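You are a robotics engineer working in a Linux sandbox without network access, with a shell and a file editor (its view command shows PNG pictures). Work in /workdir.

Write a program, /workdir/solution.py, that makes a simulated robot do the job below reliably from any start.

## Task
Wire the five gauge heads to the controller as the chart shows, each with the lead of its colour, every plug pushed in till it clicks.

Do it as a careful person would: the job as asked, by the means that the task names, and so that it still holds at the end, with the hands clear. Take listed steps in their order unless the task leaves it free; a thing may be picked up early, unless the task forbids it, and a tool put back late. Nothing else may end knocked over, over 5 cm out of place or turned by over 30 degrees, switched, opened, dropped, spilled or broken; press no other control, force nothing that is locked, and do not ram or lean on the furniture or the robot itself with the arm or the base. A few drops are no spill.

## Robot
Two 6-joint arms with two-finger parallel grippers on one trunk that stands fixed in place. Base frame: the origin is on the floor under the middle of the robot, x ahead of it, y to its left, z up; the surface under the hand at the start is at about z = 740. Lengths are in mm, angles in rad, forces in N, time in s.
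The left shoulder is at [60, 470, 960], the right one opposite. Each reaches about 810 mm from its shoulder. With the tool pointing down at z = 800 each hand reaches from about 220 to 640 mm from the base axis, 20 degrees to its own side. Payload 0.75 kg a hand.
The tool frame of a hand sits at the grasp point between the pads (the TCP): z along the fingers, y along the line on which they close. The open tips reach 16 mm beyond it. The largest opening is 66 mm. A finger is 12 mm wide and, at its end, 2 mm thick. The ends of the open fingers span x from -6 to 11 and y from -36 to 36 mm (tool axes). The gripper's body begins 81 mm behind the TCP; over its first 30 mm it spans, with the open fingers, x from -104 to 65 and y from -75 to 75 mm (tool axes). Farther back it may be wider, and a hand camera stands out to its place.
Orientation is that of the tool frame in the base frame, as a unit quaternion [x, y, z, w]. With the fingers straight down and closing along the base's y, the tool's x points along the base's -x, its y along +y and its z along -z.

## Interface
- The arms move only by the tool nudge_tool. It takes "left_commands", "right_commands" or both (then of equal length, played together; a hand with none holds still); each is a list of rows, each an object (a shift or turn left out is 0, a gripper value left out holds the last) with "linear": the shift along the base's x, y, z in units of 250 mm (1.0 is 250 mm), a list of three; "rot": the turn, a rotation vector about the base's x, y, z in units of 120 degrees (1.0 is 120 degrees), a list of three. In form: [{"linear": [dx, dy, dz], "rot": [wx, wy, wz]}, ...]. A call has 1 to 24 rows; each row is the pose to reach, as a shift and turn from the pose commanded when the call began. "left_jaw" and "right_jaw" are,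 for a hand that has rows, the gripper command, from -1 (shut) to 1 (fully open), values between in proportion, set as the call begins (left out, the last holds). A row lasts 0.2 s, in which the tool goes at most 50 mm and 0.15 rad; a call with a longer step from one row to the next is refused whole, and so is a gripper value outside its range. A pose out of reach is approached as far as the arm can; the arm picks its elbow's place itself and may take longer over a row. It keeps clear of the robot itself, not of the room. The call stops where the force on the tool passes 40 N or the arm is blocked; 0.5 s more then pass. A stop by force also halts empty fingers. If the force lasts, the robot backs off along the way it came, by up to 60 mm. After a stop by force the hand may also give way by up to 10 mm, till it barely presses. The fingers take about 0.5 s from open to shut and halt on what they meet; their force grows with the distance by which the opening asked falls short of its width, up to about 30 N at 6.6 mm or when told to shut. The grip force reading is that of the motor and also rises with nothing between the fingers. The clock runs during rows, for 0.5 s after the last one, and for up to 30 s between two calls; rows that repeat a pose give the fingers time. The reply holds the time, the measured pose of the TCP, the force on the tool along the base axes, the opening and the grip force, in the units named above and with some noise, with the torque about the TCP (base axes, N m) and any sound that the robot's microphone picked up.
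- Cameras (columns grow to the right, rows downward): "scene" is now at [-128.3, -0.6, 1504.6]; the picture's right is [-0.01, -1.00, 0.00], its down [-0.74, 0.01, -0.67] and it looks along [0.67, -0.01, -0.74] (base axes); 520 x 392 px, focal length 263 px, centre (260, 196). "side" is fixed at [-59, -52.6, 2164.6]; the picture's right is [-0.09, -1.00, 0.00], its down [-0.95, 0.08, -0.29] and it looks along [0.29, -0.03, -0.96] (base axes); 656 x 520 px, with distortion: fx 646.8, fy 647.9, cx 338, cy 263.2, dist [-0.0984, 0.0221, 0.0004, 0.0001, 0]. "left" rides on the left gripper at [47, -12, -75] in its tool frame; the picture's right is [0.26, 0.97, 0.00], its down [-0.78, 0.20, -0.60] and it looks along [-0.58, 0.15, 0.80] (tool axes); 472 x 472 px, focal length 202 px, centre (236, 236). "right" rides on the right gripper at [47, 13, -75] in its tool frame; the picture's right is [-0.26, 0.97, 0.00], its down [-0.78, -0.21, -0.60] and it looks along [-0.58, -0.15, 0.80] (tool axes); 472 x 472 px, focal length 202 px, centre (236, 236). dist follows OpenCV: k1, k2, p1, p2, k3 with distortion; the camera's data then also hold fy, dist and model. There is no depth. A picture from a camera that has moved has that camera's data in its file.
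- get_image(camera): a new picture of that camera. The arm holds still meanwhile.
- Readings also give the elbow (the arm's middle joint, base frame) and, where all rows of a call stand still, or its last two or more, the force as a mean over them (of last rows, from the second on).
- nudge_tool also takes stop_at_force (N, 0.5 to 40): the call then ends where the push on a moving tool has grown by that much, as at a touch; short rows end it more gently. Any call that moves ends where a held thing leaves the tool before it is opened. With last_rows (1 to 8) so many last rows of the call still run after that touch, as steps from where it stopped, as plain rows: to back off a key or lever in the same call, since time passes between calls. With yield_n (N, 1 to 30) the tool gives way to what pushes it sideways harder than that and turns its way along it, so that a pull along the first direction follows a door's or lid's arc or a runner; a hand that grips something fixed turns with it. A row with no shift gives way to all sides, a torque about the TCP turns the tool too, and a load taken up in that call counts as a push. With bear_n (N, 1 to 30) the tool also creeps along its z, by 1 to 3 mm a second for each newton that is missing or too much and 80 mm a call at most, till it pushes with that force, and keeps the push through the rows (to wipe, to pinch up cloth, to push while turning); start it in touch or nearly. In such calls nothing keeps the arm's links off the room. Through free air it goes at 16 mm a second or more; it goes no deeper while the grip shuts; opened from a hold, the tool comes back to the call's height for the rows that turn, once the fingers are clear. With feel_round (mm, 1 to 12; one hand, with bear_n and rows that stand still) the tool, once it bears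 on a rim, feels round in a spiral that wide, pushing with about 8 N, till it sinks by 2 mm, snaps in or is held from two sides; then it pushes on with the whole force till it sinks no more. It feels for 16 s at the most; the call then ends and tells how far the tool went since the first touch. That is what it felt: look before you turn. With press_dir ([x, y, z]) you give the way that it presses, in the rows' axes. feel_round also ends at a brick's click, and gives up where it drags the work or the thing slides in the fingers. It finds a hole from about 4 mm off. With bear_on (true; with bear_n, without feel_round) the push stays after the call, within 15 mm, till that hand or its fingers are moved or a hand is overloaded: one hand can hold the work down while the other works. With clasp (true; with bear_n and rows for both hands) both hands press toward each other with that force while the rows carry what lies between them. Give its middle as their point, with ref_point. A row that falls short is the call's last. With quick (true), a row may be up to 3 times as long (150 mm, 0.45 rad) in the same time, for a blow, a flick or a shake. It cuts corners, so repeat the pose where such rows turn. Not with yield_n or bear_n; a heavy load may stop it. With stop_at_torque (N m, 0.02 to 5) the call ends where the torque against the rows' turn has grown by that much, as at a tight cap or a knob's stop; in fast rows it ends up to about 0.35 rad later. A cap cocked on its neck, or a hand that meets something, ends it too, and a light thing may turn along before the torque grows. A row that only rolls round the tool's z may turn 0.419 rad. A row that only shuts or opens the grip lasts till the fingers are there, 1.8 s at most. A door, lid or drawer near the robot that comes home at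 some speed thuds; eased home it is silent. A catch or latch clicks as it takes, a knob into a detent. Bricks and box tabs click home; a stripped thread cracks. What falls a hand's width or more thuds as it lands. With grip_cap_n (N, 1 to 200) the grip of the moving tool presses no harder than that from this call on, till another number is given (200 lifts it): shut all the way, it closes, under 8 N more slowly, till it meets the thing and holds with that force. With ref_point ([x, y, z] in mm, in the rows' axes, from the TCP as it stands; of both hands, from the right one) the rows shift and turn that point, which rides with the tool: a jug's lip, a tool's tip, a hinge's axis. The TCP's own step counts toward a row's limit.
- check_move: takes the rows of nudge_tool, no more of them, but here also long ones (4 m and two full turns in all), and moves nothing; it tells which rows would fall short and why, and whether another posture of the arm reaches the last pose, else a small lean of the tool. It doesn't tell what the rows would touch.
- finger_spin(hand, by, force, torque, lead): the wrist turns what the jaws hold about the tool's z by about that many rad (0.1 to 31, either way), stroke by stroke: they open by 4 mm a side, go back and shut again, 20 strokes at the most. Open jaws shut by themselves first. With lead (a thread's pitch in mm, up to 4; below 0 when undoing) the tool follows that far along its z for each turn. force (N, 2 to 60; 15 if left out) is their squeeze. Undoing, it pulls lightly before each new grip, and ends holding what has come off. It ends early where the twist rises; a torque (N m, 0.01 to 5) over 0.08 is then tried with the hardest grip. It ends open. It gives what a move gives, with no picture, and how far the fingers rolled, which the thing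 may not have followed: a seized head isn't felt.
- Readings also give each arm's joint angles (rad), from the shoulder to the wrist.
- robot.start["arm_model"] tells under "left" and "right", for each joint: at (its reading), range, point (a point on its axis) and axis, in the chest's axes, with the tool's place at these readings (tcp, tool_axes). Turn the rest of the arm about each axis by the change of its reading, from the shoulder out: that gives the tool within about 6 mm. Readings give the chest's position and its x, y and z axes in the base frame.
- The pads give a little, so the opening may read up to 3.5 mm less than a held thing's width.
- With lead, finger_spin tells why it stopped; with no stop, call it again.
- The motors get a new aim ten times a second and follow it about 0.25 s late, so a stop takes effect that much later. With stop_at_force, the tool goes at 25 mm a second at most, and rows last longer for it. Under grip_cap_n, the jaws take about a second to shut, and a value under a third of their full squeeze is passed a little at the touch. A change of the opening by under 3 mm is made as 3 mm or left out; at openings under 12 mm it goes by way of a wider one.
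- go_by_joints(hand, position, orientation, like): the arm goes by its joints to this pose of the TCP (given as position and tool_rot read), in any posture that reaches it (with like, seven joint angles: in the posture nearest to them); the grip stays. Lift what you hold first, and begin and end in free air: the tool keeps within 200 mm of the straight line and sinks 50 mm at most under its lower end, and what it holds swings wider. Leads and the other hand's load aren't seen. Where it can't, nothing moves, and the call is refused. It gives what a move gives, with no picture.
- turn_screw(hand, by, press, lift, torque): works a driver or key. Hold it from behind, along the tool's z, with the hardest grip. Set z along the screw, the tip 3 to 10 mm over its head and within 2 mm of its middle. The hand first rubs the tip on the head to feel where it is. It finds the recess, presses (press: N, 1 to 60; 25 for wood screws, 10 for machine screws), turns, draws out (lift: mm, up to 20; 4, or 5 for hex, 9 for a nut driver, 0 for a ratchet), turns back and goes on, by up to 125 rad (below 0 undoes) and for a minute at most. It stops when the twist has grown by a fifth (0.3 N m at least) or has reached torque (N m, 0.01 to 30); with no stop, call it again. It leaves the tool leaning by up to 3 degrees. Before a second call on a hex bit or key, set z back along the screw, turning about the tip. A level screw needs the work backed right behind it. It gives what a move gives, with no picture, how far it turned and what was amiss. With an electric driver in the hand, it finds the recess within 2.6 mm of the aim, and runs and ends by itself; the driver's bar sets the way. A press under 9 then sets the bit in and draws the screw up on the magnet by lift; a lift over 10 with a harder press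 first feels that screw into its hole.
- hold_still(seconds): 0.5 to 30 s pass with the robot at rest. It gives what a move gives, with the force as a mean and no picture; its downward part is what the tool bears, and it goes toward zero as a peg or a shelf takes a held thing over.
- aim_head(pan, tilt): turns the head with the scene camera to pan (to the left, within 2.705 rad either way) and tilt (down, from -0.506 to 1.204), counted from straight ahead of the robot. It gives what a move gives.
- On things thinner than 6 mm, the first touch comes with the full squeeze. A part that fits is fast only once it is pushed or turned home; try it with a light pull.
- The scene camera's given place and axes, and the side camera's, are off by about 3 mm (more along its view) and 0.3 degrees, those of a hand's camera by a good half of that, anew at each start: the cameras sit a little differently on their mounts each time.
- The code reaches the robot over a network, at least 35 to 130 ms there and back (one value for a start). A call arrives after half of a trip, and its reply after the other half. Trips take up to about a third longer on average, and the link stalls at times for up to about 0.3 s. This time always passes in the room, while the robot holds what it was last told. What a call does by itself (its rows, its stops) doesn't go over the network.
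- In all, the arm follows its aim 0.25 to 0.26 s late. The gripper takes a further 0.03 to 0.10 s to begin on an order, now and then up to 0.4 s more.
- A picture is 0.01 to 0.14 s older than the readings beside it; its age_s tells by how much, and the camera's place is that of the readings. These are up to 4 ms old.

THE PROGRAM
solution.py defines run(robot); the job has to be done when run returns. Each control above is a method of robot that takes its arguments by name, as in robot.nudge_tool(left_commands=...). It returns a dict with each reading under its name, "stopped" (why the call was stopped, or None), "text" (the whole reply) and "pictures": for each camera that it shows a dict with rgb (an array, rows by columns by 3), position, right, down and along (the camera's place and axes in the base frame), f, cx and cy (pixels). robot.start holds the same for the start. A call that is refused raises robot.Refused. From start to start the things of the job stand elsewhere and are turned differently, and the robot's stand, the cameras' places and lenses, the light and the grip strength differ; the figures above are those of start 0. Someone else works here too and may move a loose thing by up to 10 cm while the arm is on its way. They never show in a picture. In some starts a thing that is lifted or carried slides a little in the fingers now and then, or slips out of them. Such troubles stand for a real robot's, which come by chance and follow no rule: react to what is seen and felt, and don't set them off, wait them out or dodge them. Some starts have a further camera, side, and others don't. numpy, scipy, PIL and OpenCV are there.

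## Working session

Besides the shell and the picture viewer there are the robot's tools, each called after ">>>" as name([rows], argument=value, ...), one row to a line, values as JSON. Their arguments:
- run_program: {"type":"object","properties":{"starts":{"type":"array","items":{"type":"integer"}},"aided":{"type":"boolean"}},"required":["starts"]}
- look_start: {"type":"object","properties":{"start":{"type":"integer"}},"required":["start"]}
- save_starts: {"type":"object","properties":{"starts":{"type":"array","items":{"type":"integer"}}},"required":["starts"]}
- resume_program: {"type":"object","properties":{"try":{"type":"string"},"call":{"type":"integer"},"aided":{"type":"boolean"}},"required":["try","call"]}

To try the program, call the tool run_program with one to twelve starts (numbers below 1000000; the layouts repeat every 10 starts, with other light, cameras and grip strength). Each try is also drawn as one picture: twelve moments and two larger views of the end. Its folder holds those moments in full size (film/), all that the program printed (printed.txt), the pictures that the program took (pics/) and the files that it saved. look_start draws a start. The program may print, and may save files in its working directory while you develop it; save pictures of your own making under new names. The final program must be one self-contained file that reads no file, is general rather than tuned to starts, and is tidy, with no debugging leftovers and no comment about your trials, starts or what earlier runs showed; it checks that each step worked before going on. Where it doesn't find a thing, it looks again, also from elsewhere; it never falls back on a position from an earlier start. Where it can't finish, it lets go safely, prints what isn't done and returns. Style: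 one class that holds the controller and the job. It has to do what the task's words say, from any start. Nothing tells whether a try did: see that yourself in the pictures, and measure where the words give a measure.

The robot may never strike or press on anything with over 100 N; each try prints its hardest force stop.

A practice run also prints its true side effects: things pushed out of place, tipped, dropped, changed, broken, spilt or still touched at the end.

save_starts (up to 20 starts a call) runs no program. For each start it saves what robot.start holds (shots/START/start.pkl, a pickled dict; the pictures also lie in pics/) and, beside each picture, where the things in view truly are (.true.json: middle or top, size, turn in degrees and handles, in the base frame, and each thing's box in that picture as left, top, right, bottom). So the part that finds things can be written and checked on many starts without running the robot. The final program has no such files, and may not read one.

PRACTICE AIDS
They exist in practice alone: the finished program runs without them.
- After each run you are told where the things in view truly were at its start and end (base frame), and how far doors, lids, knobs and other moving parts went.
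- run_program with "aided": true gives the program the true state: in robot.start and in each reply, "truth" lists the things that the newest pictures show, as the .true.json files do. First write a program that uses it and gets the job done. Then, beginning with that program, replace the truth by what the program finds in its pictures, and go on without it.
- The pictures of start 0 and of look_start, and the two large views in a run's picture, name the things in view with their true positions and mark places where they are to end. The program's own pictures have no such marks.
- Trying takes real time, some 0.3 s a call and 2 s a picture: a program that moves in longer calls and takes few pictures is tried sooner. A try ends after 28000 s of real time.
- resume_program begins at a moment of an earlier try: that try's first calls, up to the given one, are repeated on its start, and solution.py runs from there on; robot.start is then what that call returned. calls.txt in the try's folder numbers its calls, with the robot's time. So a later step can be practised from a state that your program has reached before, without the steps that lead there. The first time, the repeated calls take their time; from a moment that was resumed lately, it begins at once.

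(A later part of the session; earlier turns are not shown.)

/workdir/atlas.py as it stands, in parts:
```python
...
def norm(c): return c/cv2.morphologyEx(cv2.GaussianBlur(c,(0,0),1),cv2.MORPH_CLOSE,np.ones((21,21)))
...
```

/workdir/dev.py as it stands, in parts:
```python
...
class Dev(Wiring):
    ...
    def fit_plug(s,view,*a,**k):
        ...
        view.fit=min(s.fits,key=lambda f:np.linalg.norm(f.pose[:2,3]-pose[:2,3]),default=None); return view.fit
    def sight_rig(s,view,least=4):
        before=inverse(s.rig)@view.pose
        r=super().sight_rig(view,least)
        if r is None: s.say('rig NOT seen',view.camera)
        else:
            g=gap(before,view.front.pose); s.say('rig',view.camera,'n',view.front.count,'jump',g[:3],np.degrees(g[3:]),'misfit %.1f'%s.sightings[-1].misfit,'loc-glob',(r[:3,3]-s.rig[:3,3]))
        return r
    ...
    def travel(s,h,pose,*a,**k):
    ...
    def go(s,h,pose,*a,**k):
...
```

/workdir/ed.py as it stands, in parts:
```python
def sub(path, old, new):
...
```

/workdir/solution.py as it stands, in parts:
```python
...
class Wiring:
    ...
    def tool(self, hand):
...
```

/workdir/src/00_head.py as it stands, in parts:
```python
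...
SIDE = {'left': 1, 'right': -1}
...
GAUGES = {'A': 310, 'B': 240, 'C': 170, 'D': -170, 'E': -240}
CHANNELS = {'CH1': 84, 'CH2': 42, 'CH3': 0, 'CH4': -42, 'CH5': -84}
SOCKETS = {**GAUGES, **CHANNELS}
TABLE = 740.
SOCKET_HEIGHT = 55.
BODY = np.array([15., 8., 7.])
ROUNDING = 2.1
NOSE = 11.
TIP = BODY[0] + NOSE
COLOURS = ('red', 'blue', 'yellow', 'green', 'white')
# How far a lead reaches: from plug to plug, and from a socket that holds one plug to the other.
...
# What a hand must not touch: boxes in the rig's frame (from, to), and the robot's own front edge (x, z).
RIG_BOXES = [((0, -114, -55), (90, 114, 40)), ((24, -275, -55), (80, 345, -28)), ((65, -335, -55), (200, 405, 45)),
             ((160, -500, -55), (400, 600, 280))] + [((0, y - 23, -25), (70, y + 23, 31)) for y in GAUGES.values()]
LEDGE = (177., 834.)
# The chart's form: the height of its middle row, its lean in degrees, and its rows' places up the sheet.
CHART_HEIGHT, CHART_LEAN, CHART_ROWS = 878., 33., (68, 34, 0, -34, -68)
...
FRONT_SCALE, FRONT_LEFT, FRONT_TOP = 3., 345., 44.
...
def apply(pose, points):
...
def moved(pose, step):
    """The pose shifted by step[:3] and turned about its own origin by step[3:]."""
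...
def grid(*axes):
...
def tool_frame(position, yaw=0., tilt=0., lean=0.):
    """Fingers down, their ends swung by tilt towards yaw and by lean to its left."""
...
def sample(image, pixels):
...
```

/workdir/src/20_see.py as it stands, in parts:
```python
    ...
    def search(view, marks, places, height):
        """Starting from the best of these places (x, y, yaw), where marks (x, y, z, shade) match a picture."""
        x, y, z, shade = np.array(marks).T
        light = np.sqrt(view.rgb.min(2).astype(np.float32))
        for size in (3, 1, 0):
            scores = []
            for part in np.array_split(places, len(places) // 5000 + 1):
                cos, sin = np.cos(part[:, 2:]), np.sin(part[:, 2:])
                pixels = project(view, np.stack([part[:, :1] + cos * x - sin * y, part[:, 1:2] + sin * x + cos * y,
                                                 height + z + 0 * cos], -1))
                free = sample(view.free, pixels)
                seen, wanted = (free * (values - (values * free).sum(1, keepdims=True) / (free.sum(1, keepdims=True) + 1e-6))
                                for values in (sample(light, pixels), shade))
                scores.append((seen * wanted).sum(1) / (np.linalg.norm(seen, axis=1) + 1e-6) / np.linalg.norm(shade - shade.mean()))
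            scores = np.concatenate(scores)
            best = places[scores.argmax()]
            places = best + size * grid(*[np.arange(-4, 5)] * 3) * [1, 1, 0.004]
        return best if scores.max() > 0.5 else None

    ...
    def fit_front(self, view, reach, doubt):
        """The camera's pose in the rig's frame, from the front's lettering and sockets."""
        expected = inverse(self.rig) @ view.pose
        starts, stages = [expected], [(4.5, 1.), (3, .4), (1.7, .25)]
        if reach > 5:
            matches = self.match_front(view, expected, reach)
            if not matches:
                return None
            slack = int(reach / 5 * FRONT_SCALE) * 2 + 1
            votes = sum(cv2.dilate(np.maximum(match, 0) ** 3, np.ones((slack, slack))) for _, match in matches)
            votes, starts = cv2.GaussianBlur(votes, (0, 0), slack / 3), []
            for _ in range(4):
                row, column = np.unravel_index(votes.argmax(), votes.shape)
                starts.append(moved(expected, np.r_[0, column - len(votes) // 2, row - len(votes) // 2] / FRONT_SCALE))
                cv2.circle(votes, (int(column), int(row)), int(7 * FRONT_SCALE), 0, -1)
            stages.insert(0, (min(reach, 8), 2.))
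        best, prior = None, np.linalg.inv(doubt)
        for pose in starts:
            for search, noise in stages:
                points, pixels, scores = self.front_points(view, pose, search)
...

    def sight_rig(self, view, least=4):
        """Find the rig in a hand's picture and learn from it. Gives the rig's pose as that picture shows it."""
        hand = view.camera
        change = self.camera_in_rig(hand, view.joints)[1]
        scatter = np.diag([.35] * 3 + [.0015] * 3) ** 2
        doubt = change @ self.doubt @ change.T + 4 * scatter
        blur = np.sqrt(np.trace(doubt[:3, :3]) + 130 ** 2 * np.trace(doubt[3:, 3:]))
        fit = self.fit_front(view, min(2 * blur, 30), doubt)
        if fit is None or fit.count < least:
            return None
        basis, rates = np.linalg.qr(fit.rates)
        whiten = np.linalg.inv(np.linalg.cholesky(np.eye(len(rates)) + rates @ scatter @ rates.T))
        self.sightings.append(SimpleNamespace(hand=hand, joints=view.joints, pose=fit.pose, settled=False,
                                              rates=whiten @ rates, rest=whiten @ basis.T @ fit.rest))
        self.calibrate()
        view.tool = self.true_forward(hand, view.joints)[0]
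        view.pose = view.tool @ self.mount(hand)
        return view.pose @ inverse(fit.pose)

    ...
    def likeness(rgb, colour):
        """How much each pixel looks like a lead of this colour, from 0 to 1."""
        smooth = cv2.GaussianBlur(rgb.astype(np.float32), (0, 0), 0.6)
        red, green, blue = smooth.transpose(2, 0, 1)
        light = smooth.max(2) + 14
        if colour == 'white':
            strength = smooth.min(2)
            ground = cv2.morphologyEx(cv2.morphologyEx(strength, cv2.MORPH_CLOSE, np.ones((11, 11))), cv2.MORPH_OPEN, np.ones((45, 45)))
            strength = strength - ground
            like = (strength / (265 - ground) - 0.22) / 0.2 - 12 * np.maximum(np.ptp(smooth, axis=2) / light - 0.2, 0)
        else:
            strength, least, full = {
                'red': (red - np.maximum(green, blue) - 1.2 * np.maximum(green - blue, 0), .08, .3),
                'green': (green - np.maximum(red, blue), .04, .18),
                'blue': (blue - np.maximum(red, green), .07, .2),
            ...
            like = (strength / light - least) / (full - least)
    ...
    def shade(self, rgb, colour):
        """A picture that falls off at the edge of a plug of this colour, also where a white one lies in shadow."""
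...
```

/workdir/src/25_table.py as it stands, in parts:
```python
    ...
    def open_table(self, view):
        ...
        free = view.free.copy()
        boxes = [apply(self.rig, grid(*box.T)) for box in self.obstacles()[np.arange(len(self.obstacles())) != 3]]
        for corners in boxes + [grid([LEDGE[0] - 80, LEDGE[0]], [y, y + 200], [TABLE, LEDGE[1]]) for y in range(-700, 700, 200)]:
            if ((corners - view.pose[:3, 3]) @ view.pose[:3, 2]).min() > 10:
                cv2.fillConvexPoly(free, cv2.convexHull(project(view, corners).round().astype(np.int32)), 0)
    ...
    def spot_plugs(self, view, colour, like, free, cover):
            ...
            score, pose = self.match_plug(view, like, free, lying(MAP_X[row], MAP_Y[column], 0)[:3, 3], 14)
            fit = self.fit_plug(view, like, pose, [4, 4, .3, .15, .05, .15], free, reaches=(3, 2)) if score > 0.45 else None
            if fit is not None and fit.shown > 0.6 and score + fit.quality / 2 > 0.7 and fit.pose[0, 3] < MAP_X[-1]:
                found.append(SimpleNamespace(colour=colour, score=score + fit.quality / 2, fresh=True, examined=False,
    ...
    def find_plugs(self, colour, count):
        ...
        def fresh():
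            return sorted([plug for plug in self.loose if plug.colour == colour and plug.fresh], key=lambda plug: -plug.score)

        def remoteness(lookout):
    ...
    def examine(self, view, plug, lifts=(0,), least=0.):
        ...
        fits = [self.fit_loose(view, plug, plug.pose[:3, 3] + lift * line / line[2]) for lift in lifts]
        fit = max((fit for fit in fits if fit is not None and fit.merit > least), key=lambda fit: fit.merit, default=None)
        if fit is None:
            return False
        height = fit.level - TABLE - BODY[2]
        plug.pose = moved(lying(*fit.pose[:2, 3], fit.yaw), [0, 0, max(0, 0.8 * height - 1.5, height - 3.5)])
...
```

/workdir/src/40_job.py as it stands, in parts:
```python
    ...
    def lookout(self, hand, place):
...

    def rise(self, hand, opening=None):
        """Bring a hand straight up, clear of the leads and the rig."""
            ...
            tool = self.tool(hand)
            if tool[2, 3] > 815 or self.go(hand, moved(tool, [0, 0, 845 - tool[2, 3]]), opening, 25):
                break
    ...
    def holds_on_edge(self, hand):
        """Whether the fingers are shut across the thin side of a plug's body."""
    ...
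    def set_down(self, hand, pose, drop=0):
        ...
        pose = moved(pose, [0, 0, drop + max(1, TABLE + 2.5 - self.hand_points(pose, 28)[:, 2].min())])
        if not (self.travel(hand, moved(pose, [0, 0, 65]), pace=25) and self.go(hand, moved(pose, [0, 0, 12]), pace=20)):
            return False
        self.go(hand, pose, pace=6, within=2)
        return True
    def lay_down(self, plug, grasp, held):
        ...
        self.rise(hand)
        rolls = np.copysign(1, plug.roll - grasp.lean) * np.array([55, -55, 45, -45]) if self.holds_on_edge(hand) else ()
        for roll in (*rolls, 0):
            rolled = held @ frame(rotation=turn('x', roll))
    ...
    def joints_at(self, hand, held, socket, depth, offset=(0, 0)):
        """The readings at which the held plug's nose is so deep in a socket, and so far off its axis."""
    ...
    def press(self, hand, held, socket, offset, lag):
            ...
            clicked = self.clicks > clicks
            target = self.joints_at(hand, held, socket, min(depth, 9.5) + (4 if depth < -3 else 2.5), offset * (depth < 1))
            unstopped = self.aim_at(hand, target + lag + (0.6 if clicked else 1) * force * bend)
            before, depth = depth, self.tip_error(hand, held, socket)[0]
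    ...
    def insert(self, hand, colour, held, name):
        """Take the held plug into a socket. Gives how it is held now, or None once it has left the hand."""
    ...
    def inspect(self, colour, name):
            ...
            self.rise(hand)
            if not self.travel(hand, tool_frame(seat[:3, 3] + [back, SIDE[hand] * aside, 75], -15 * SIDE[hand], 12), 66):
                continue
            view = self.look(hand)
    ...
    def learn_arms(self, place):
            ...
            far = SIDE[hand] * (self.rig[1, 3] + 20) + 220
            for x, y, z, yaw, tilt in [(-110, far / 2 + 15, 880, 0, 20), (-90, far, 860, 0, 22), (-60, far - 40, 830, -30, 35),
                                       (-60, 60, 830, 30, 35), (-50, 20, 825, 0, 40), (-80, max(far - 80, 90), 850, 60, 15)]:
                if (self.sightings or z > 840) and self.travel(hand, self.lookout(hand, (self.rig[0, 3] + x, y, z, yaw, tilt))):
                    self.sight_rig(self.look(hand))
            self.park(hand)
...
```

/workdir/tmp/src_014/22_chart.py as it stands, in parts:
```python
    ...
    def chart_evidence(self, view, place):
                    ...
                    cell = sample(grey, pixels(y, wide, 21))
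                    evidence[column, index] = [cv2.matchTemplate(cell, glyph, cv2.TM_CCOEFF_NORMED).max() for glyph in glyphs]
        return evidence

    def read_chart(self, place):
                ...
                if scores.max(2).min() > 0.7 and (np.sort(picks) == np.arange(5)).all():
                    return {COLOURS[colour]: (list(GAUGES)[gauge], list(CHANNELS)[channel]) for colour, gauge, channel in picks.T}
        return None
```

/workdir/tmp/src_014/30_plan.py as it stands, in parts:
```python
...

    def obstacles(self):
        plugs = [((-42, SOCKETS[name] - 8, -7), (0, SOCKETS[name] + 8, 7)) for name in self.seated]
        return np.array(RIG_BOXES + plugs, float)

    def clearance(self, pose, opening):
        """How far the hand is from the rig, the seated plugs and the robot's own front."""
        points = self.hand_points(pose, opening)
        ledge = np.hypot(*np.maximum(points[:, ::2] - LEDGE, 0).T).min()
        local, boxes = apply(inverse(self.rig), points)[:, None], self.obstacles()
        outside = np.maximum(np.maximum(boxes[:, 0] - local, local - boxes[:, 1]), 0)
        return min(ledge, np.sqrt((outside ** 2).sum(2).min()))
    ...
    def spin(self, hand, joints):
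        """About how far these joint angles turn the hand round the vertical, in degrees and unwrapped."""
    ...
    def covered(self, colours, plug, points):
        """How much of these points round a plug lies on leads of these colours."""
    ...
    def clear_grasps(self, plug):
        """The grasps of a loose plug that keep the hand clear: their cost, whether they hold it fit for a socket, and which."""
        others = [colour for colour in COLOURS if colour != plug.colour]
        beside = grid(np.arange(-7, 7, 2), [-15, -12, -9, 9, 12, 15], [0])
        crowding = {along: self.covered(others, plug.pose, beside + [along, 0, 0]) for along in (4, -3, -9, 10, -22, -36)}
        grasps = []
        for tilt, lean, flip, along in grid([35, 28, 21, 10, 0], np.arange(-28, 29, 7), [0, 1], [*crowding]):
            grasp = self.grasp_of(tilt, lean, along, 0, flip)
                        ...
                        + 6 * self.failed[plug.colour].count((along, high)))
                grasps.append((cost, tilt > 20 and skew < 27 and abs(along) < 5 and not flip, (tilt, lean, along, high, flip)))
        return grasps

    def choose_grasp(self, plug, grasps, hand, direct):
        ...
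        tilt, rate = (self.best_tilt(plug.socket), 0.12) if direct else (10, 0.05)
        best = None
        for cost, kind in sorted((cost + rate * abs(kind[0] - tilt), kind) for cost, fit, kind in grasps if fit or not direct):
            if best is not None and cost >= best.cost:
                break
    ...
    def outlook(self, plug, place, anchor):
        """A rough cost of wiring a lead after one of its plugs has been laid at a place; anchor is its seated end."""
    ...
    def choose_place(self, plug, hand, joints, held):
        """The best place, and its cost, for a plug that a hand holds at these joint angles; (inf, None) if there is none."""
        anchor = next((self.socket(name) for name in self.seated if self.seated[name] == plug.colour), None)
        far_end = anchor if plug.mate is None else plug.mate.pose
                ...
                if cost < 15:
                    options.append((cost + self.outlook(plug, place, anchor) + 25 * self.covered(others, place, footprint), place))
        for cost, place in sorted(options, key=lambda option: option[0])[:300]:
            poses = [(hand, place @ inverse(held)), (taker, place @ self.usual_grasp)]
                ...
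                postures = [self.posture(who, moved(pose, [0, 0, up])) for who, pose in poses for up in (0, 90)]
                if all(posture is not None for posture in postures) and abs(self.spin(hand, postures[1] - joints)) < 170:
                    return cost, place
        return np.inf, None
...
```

```bash
cd /workdir && cp -r src tmp/src_pre_tidy && cat > tmp/tidy.py <<'EOF'
import sys; sys.path.insert(0,'.')
from ed import *
sub('20_see.py','''                seen, wanted = (free * (values - (values * free).sum(1, keepdims=True) / (free.sum(1, keepdims=True) + 1e-6))
                                for values in (sample(light, pixels), shade))
                scores.append((seen * wanted).sum(1) / (np.linalg.norm(seen, axis=1) + 1e-6) / np.linalg.norm(shade - shade.mean()))
            scores = np.concatenate(scores)
''','''                count = free.sum(1, keepdims=True) + 1e-6
                seen, wanted = (free * (values - (values * free).sum(1, keepdims=True) / count)
                                for values in (sample(light, pixels), shade))
                scores.append((seen * wanted).sum(1) / (np.linalg.norm(seen, axis=1) + 1e-6))
            scores = np.concatenate(scores) / np.linalg.norm(shade - shade.mean())
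''')
sub('20_see.py','''            ground = cv2.morphologyEx(cv2.morphologyEx(strength, cv2.MORPH_CLOSE, np.ones((11, 11))), cv2.MORPH_OPEN, np.ones((45, 45)))
''','''            closed = cv2.morphologyEx(strength, cv2.MORPH_CLOSE, np.ones((11, 11)))
            ground = cv2.morphologyEx(closed, cv2.MORPH_OPEN, np.ones((45, 45)))
''')
sub('22_chart.py','''                    evidence[column, index] = [cv2.matchTemplate(cell, glyph, cv2.TM_CCOEFF_NORMED).max() for glyph in glyphs]
''','''                    evidence[column, index] = [cv2.matchTemplate(cell, glyph, cv2.TM_CCOEFF_NORMED).max()
                                               for glyph in glyphs]
''')
sub('22_chart.py','''                    return {COLOURS[colour]: (list(GAUGES)[gauge], list(CHANNELS)[channel]) for colour, gauge, channel in picks.T}
''','''                    return {COLOURS[colour]: (list(GAUGES)[gauge], list(CHANNELS)[channel])
                            for colour, gauge, channel in picks.T}
''')
sub('25_table.py','''        boxes = [apply(self.rig, grid(*box.T)) for box in self.obstacles()[np.arange(len(self.obstacles())) != 3]]
        for corners in boxes + [grid([LEDGE[0] - 80, LEDGE[0]], [y, y + 200], [TABLE, LEDGE[1]]) for y in range(-700, 700, 200)]:
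''','''        boxes = [apply(self.rig, grid(*box.T)) for box in self.obstacles(RIG_BOXES)]
        boxes += [grid([LEDGE[0] - 80, LEDGE[0]], [y, y + 200], [TABLE, LEDGE[1]]) for y in range(-700, 700, 200)]
        for corners in boxes:
''')
sub('00_head.py','''RIG_BOXES = [((0, -114, -55), (90, 114, 40)), ((24, -275, -55), (80, 345, -28)), ((65, -335, -55), (200, 405, 45)),
             ((160, -500, -55), (400, 600, 280))] + [((0, y - 23, -25), (70, y + 23, 31)) for y in GAUGES.values()]
''','''RIG_BOXES = [((0, -114, -55), (90, 114, 40)), ((24, -275, -55), (80, 345, -28)), ((65, -335, -55), (200, 405, 45)),
             *(((0, y - 23, -25), (70, y + 23, 31)) for y in GAUGES.values())]
CHART_BOX = ((160, -500, -55), (400, 600, 280))
''')
sub('30_plan.py','''    def obstacles(self):
        plugs = [((-42, SOCKETS[name] - 8, -7), (0, SOCKETS[name] + 8, 7)) for name in self.seated]
        return np.array(RIG_BOXES + plugs, float)
''','''    def obstacles(self, boxes):
        """These boxes together with those of the seated plugs."""
        plugs = [((-42, SOCKETS[name] - 8, -7), (0, SOCKETS[name] + 8, 7)) for name in self.seated]
        return np.array(boxes + plugs, float)
''')
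sub('30_plan.py','''[:, None], self.obstacles()
''','''[:, None], self.obstacles(RIG_BOXES + [CHART_BOX])
''')
sub('30_plan.py','''How far the hand is from the rig, the seated plugs and the robot's own front.''','''How far the hand is from the rig, the chart, the seated plugs and the robot's own front.''')
sub('25_table.py','''            fit = self.fit_plug(view, like, pose, [4, 4, .3, .15, .05, .15], free, reaches=(3, 2)) if score > 0.45 else None
''','''            if score <= 0.45:
                continue
            fit = self.fit_plug(view, like, pose, [4, 4, .3, .15, .05, .15], free, reaches=(3, 2))
''')
sub('25_table.py','''            return sorted([plug for plug in self.loose if plug.colour == colour and plug.fresh], key=lambda plug: -plug.score)
''','''            plugs = [plug for plug in self.loose if plug.colour == colour and plug.fresh]
            return sorted(plugs, key=lambda plug: -plug.score)
''')
sub('25_table.py','''        fit = max((fit for fit in fits if fit is not None and fit.merit > least), key=lambda fit: fit.merit, default=None)
        if fit is None:
            return False
''','''        fits = [fit for fit in fits if fit is not None and fit.merit > least]
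        if not fits:
            return False
        fit = max(fits, key=lambda fit: fit.merit)
''')
sub('30_plan.py','''        """The grasps of a loose plug that keep the hand clear: their cost, whether they hold it fit for a socket, and which."""
''','''        """The grasps of a loose plug that keep the hand clear: cost, whether fit for a socket, and which."""
''')
sub('30_plan.py','''        crowding = {along: self.covered(others, plug.pose, beside + [along, 0, 0]) for along in (4, -3, -9, 10, -22, -36)}
''','''        crowding = {along: self.covered(others, plug.pose, beside + [along, 0, 0])
                    for along in (4, -3, -9, 10, -22, -36)}
''')
sub('30_plan.py','''                grasps.append((cost, tilt > 20 and skew < 27 and abs(along) < 5 and not flip, (tilt, lean, along, high, flip)))
''','''                direct = tilt > 20 and skew < 27 and abs(along) < 5 and not flip
                grasps.append((cost, direct, (tilt, lean, along, high, flip)))
''')
sub('30_plan.py','''        best = None
        for cost, kind in sorted((cost + rate * abs(kind[0] - tilt), kind) for cost, fit, kind in grasps if fit or not direct):
''','''        ranked = sorted((cost + rate * abs(kind[0] - tilt), kind) for cost, fit, kind in grasps if fit or not direct)
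        best = None
        for cost, kind in ranked:
''')
sub('30_plan.py','''        """The best place, and its cost, for a plug that a hand holds at these joint angles; (inf, None) if there is none."""
''','''        """The cost and pose of the best place for a plug that a hand holds at these joint angles, or (inf, None)."""
''')
sub('30_plan.py','''                    options.append((cost + self.outlook(plug, place, anchor) + 25 * self.covered(others, place, footprint), place))
''','''                    cost += self.outlook(plug, place, anchor) + 25 * self.covered(others, place, footprint)
                    options.append((cost, place))
''')
sub('30_plan.py','''                if all(posture is not None for posture in postures) and abs(self.spin(hand, postures[1] - joints)) < 170:
''','''                if all(each is not None for each in postures) and abs(self.spin(hand, postures[1] - joints)) < 170:
''')
sub('40_job.py','''        if not (self.travel(hand, moved(pose, [0, 0, 65]), pace=25) and self.go(hand, moved(pose, [0, 0, 12]), pace=20)):
''','''        if not (self.travel(hand, moved(pose, [0, 0, 65]), pace=25)
                and self.go(hand, moved(pose, [0, 0, 12]), pace=20)):
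''')
sub('40_job.py','''        rolls = np.copysign(1, plug.roll - grasp.lean) * np.array([55, -55, 45, -45]) if self.holds_on_edge(hand) else ()
''','''        way = np.copysign(1, plug.roll - grasp.lean)
        rolls = way * np.array([55, -55, 45, -45]) if self.holds_on_edge(hand) else ()
''')
sub('40_job.py','''            target = self.joints_at(hand, held, socket, min(depth, 9.5) + (4 if depth < -3 else 2.5), offset * (depth < 1))
''','''            ahead = min(depth, 9.5) + (4 if depth < -3 else 2.5)
            target = self.joints_at(hand, held, socket, ahead, offset * (depth < 1))
''')
sub('40_job.py','''            if not self.travel(hand, tool_frame(seat[:3, 3] + [back, SIDE[hand] * aside, 75], -15 * SIDE[hand], 12), 66):
''','''            over = tool_frame(seat[:3, 3] + [back, SIDE[hand] * aside, 75], -15 * SIDE[hand], 12)
            if not self.travel(hand, over, 66):
''')
sub('40_job.py','''            for x, y, z, yaw, tilt in [(-110, far / 2 + 15, 880, 0, 20), (-90, far, 860, 0, 22), (-60, far - 40, 830, -30, 35),
                                       (-60, 60, 830, 30, 35), (-50, 20, 825, 0, 40), (-80, max(far - 80, 90), 850, 60, 15)]:
                if (self.sightings or z > 840) and self.travel(hand, self.lookout(hand, (self.rig[0, 3] + x, y, z, yaw, tilt))):
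''','''            places = [(-110, far / 2 + 15, 880, 0, 20), (-90, far, 860, 0, 22), (-60, far - 40, 830, -30, 35),
                      (-60, 60, 830, 30, 35), (-50, 20, 825, 0, 40), (-80, max(far - 80, 90), 850, 60, 15)]
            for x, y, z, yaw, tilt in places:
                pose = self.lookout(hand, (self.rig[0, 3] + x, y, z, yaw, tilt))
                if (self.sightings or z > 840) and self.travel(hand, pose):
''')
sub('40_job.py','''    def rise(self, hand, opening=None):''','''    def rise(self, hand):''')
sub('40_job.py','''845 - tool[2, 3]]), opening, 25):''','''845 - tool[2, 3]]), pace=25):''')
sub('00_head.py','''NOSE = 11.
TIP = BODY[0] + NOSE
''','''TIP = BODY[0] + 11.
''')
sub('00_head.py','''SOCKET_HEIGHT = 55.
BODY''','''SOCKET_HEIGHT = 55.
# A plug: half the sizes of its body, the radius of the body's edges, and how far ahead its nose ends.
BODY''')
sub('20_see.py','''    def sight_rig(self, view, least=4):''','''    def sight_rig(self, view):''')
sub('20_see.py','''fit.count < least:''','''fit.count < 4:''')
sub('dev.py','''def sight_rig(s,view,least=4):''','''def sight_rig(s,view):''')
sub('dev.py','''super().sight_rig(view,least)''','''super().sight_rig(view)''')
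sub('20_see.py','''            slack = int(reach / 5 * FRONT_SCALE) * 2 + 1
            votes = sum(cv2.dilate(np.maximum(match, 0) ** 3, np.ones((slack, slack))) for _, match in matches)
            votes, starts = cv2.GaussianBlur(votes, (0, 0), slack / 3), []
''','''            play = int(reach / 5 * FRONT_SCALE) * 2 + 1
            votes = sum(cv2.dilate(np.maximum(match, 0) ** 3, np.ones((play, play))) for _, match in matches)
            votes, starts = cv2.GaussianBlur(votes, (0, 0), play / 3), []
''')
EOF
python tmp/tidy.py && python build.py && awk 'length>120{print FILENAME":"FNR": "$0}' solution.py; grep -n "NOSE\|obstacles(\|rise(" src/*.py t3[689].py; python -m pyflakes solution.py 2>&1 | head; wc solution.py
python - <<'EOF'
import ast,re
t=open('/workdir/solution.py').read(); m=ast.parse(t)
names=[n.name for n in ast.walk(m) if isinstance(n,ast.FunctionDef)]+[x.id for n in m.body if isinstance(n,ast.Assign) for tg in n.targets for x in ast.walk(tg) if isinstance(x,ast.Name)]
for n in names:
    if len(re.findall(r'\b'+n+r'\b',t))<2: print('unused',n)
EOF
cat t36.py; cat t39.py
```

```text
src/25_table.py:7:        boxes = [apply(self.rig, grid(*box.T)) for box in self.obstacles(RIG_BOXES)]
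src/30_plan.py:22:    def obstacles(self, boxes):
src/30_plan.py:31:        local, boxes = apply(inverse(self.rig), points)[:, None], self.obstacles(RIG_BOXES + [CHART_BOX])
src/40_job.py:8:    def rise(self, hand):
src/40_job.py:33:        self.rise(hand)
src/40_job.py:110:        self.rise(hand)
src/40_job.py:218:            self.rise(hand)
src/40_job.py:310:                self.rise(hand)
python3.13: No module named pyflakes
 1591 10588 90337 solution.py
unused __init__
from tools import *
from core import *
import time,sys
np.set_printoptions(precision=2,suppress=True,linewidth=200)
class R: pass
RY=[-110,-58,-60,-160,-58,-58,-12,-111,-58,42]
chart = {'red': ('A', 'CH2'), 'blue': ('B', 'CH4'), 'yellow': ('C', 'CH1'), 'green': ('D', 'CH5'), 'white': ('E', 'CH3')}
def P(p): return f"({p[0,3]:.0f},{p[1,3]:.0f},{heading(p):.0f})"
for s in map(int,sys.argv[1:]):
    r=R(); r.start=pickle.load(open(f'shots/{s}/start.pkl','rb')); w=Wiring(r); w.rig=frame([516,RY[s],795])
    T={}
    for c in('side','scene','left','right'):
        t=json.load(open(f'shots/{s}/pics/000_{c}.true.json')); t=t if isinstance(t,list) else t.get('things',t.get('truth'))
        for a in t:
            if 'plug' in a['name']: T[a['name'].split()[0],tuple(a['centre'])]=a['yaw']
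    if s==0:
        for h in HANDS: print([int(w.posture(h,w.lookout(h,p),.1) is not None) for p in LOOKOUTS+SPARE_LOOKOUTS])
    w.loose=[SimpleNamespace(colour=k,pose=frame([c[0],c[1],747],turn('z',y+90))@frame([-2.6,0,0]),roll=0,pitch=0,fresh=True,score=1.2) for (k,c),y in T.items()]
    w.look_over=lambda *a:None
    for col in COLOURS:
        out=f'L{s} {col[0]}:'; t=time.time()
        for k in range(6):
            empty=[n for n in chart[col] if n not in w.seated]
            if not empty: break
            st=w.next_step(col,empty)
            if st is None: out+=' NONE'; break
            p,g=st; out+=f" | {P(p.pose)} {g.hand[0]} t{g.tilt} l{g.lean} a{g.kind[0]}{'F' if g.flip else ''} c{g.cost:.0f}"
            if g.direct:
                w.seated[p.socket]=col; w.forget([p]); out+=f' >{p.socket}'
                if p.mate: out+=' d%.0f'%distance(p.mate.pose,w.socket(p.socket)); p.mate.pose=trailed(p.mate.pose,w.socket(p.socket),SPAN)
            else:
                c,pl=w.choose_place(p,g.hand,g.joints,g.held); out+=f' MOVE{P(pl)} {c:.1f}'; p.pose=pl; w.laid[col].append(pl)
                if p.mate: p.mate.pose=trailed(p.mate.pose,pl,LENGTH)
        print(out,'%.0fs'%(time.time()-t),flush=True)
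import sys,time,copy
from dviews import *
Q=[]
for r in sys.argv[1:]:
    w,V=load(r); eye=None
    for v in V:
        if getattr(v,'kind','')=='survey': eye=v.pose[:3,3]
        if getattr(v,'kind','')=='close':
            ready(w,v); old=v.fit; p=SimpleNamespace(colour=v.colour,pose=v.expected.copy(),roll=0,seen_from=eye); t=time.time(); ok=w.examine(v,p); how='near'
            if not ok: ok=w.examine(v,p,range(0,61,12),.7); how='lifts'
            t=time.time()-t
            T=tplugs(v,v.colour)
            if not T: continue
            tr=min(T,key=lambda t:np.linalg.norm(t[1][:3,3]-p.pose[:3,3]))
            d=0 if old is None else distance(old.pose,p.pose); Q.append((d,t))
            if not ok or how!='near' or d>1.5 or p.pose[2,3]>750:
                print(r[-3:],v.n,v.colour,ok,how,'d %.1f'%d,'roll %.0f'%p.roll,p.pose[:3,3].round(1),tr[1][:3,3].round(1),tr[2]['foot_top_z'],'%.1fs'%t)
print(len(Q),np.median(Q,0))
```

```bash
cd /workdir && python t36.py 0 3 2>&1 | cut -c1-220; ls runs | tail -30; ls runs/$(ls runs | tail -3 | head -1)
```

```text
[1, 1, 1, 1, 1, 1, 1, 1, 1, 1, 1, 1, 1, 1, 1, 1, 1, 1, 1, 1]
[1, 1, 1, 1, 1, 1, 1, 1, 1, 1, 1, 1, 1, 1, 1, 1, 1, 1, 1, 1]
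L0 r: | (351,41,100) l t10 l0 a4 c0 MOVE(320,200,90) 1.2 | (320,200,90) l t28 l0 a4 c0 >A d554 | (431,-283,-100) r t28 l7 a4 c3 >CH2 4s
L0 b: | (224,129,93) l t21 l21 a4 c8 >B d607 | (304,-312,-116) r t35 l0 a4 c0 >CH4 2s
L0 y: | (237,-248,-136) r t35 l7 a4 c3 MOVE(340,100,75) 8.8 | (340,100,75) l t35 l0 a4 c0 >C d485 | (522,-424,-71) r t10 l21 a4 c6 MOVE(400,-400,-90) 1.6 | (400,-400,-90) r t35 l0 a4 c0 >CH1 5s
L0 g: | (456,-292,-86) r t10 l7 a4 c2 MOVE(280,-620,-90) 2.0 | (387,-75,79) r t28 l0 a4 c0 >CH5 d487 | (280,-620,-90) r t28 l0 a4 c0 >D 4s
L0 w: | (288,-251,-90) r t21 l0 a4 c0 >E d686 | (352,112,110) r t35 l0 a4 c2 >CH3 3s
L3 r: | (492,-3,84) l t0 l-28 a4 c9 MOVE(400,200,90) 1.1 | (400,200,90) l t35 l0 a4 c0 >A d512 | (431,-333,-100) r t28 l7 a4 c3 >CH2 3s
L3 b: | (245,87,93) l t35 l14 a4 c4 >B d590 | (317,-368,-114) r t28 l0 a4 c0 >CH4 2s
L3 y: | (456,109,86) l t21 l-21 a4 c16 >C d457 | (416,-436,-94) r t35 l0 a4 c0 >CH1 2s
L3 g: | (393,-358,-83) r t10 l0 a4 c0 MOVE(340,-440,-89) 0.6 | (340,-440,-89) r t21 l0 a4 c0 >D d483 | (328,115,91) r t28 l0 a4 c0 >CH5 4s
L3 w: | (290,-314,-94) r t10 l0 a4 c0 MOVE(360,-480,-90) 1.0 | (360,-480,-90) r t21 l0 a4 c0 >E d489 | (396,74,86) r t28 l0 a4 c1 >CH3 5s
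010_start2
011_start2
011_start5
011_start8
012_start2
012_start3
012_start6
012_start9
013_start100
013_start101
013_start102
013_start103
013_start104
013_start105
013_start106
013_start107
013_start108
013_start109
014_start110
014_start111
014_start112
014_start113
014_start114
014_start115
014_start116
014_start117
014_start118
014_start119
015_start117
016_start118
calls.txt
dump.pkl
film
film.png
log.txt
pics
printed.txt
solution.py
```

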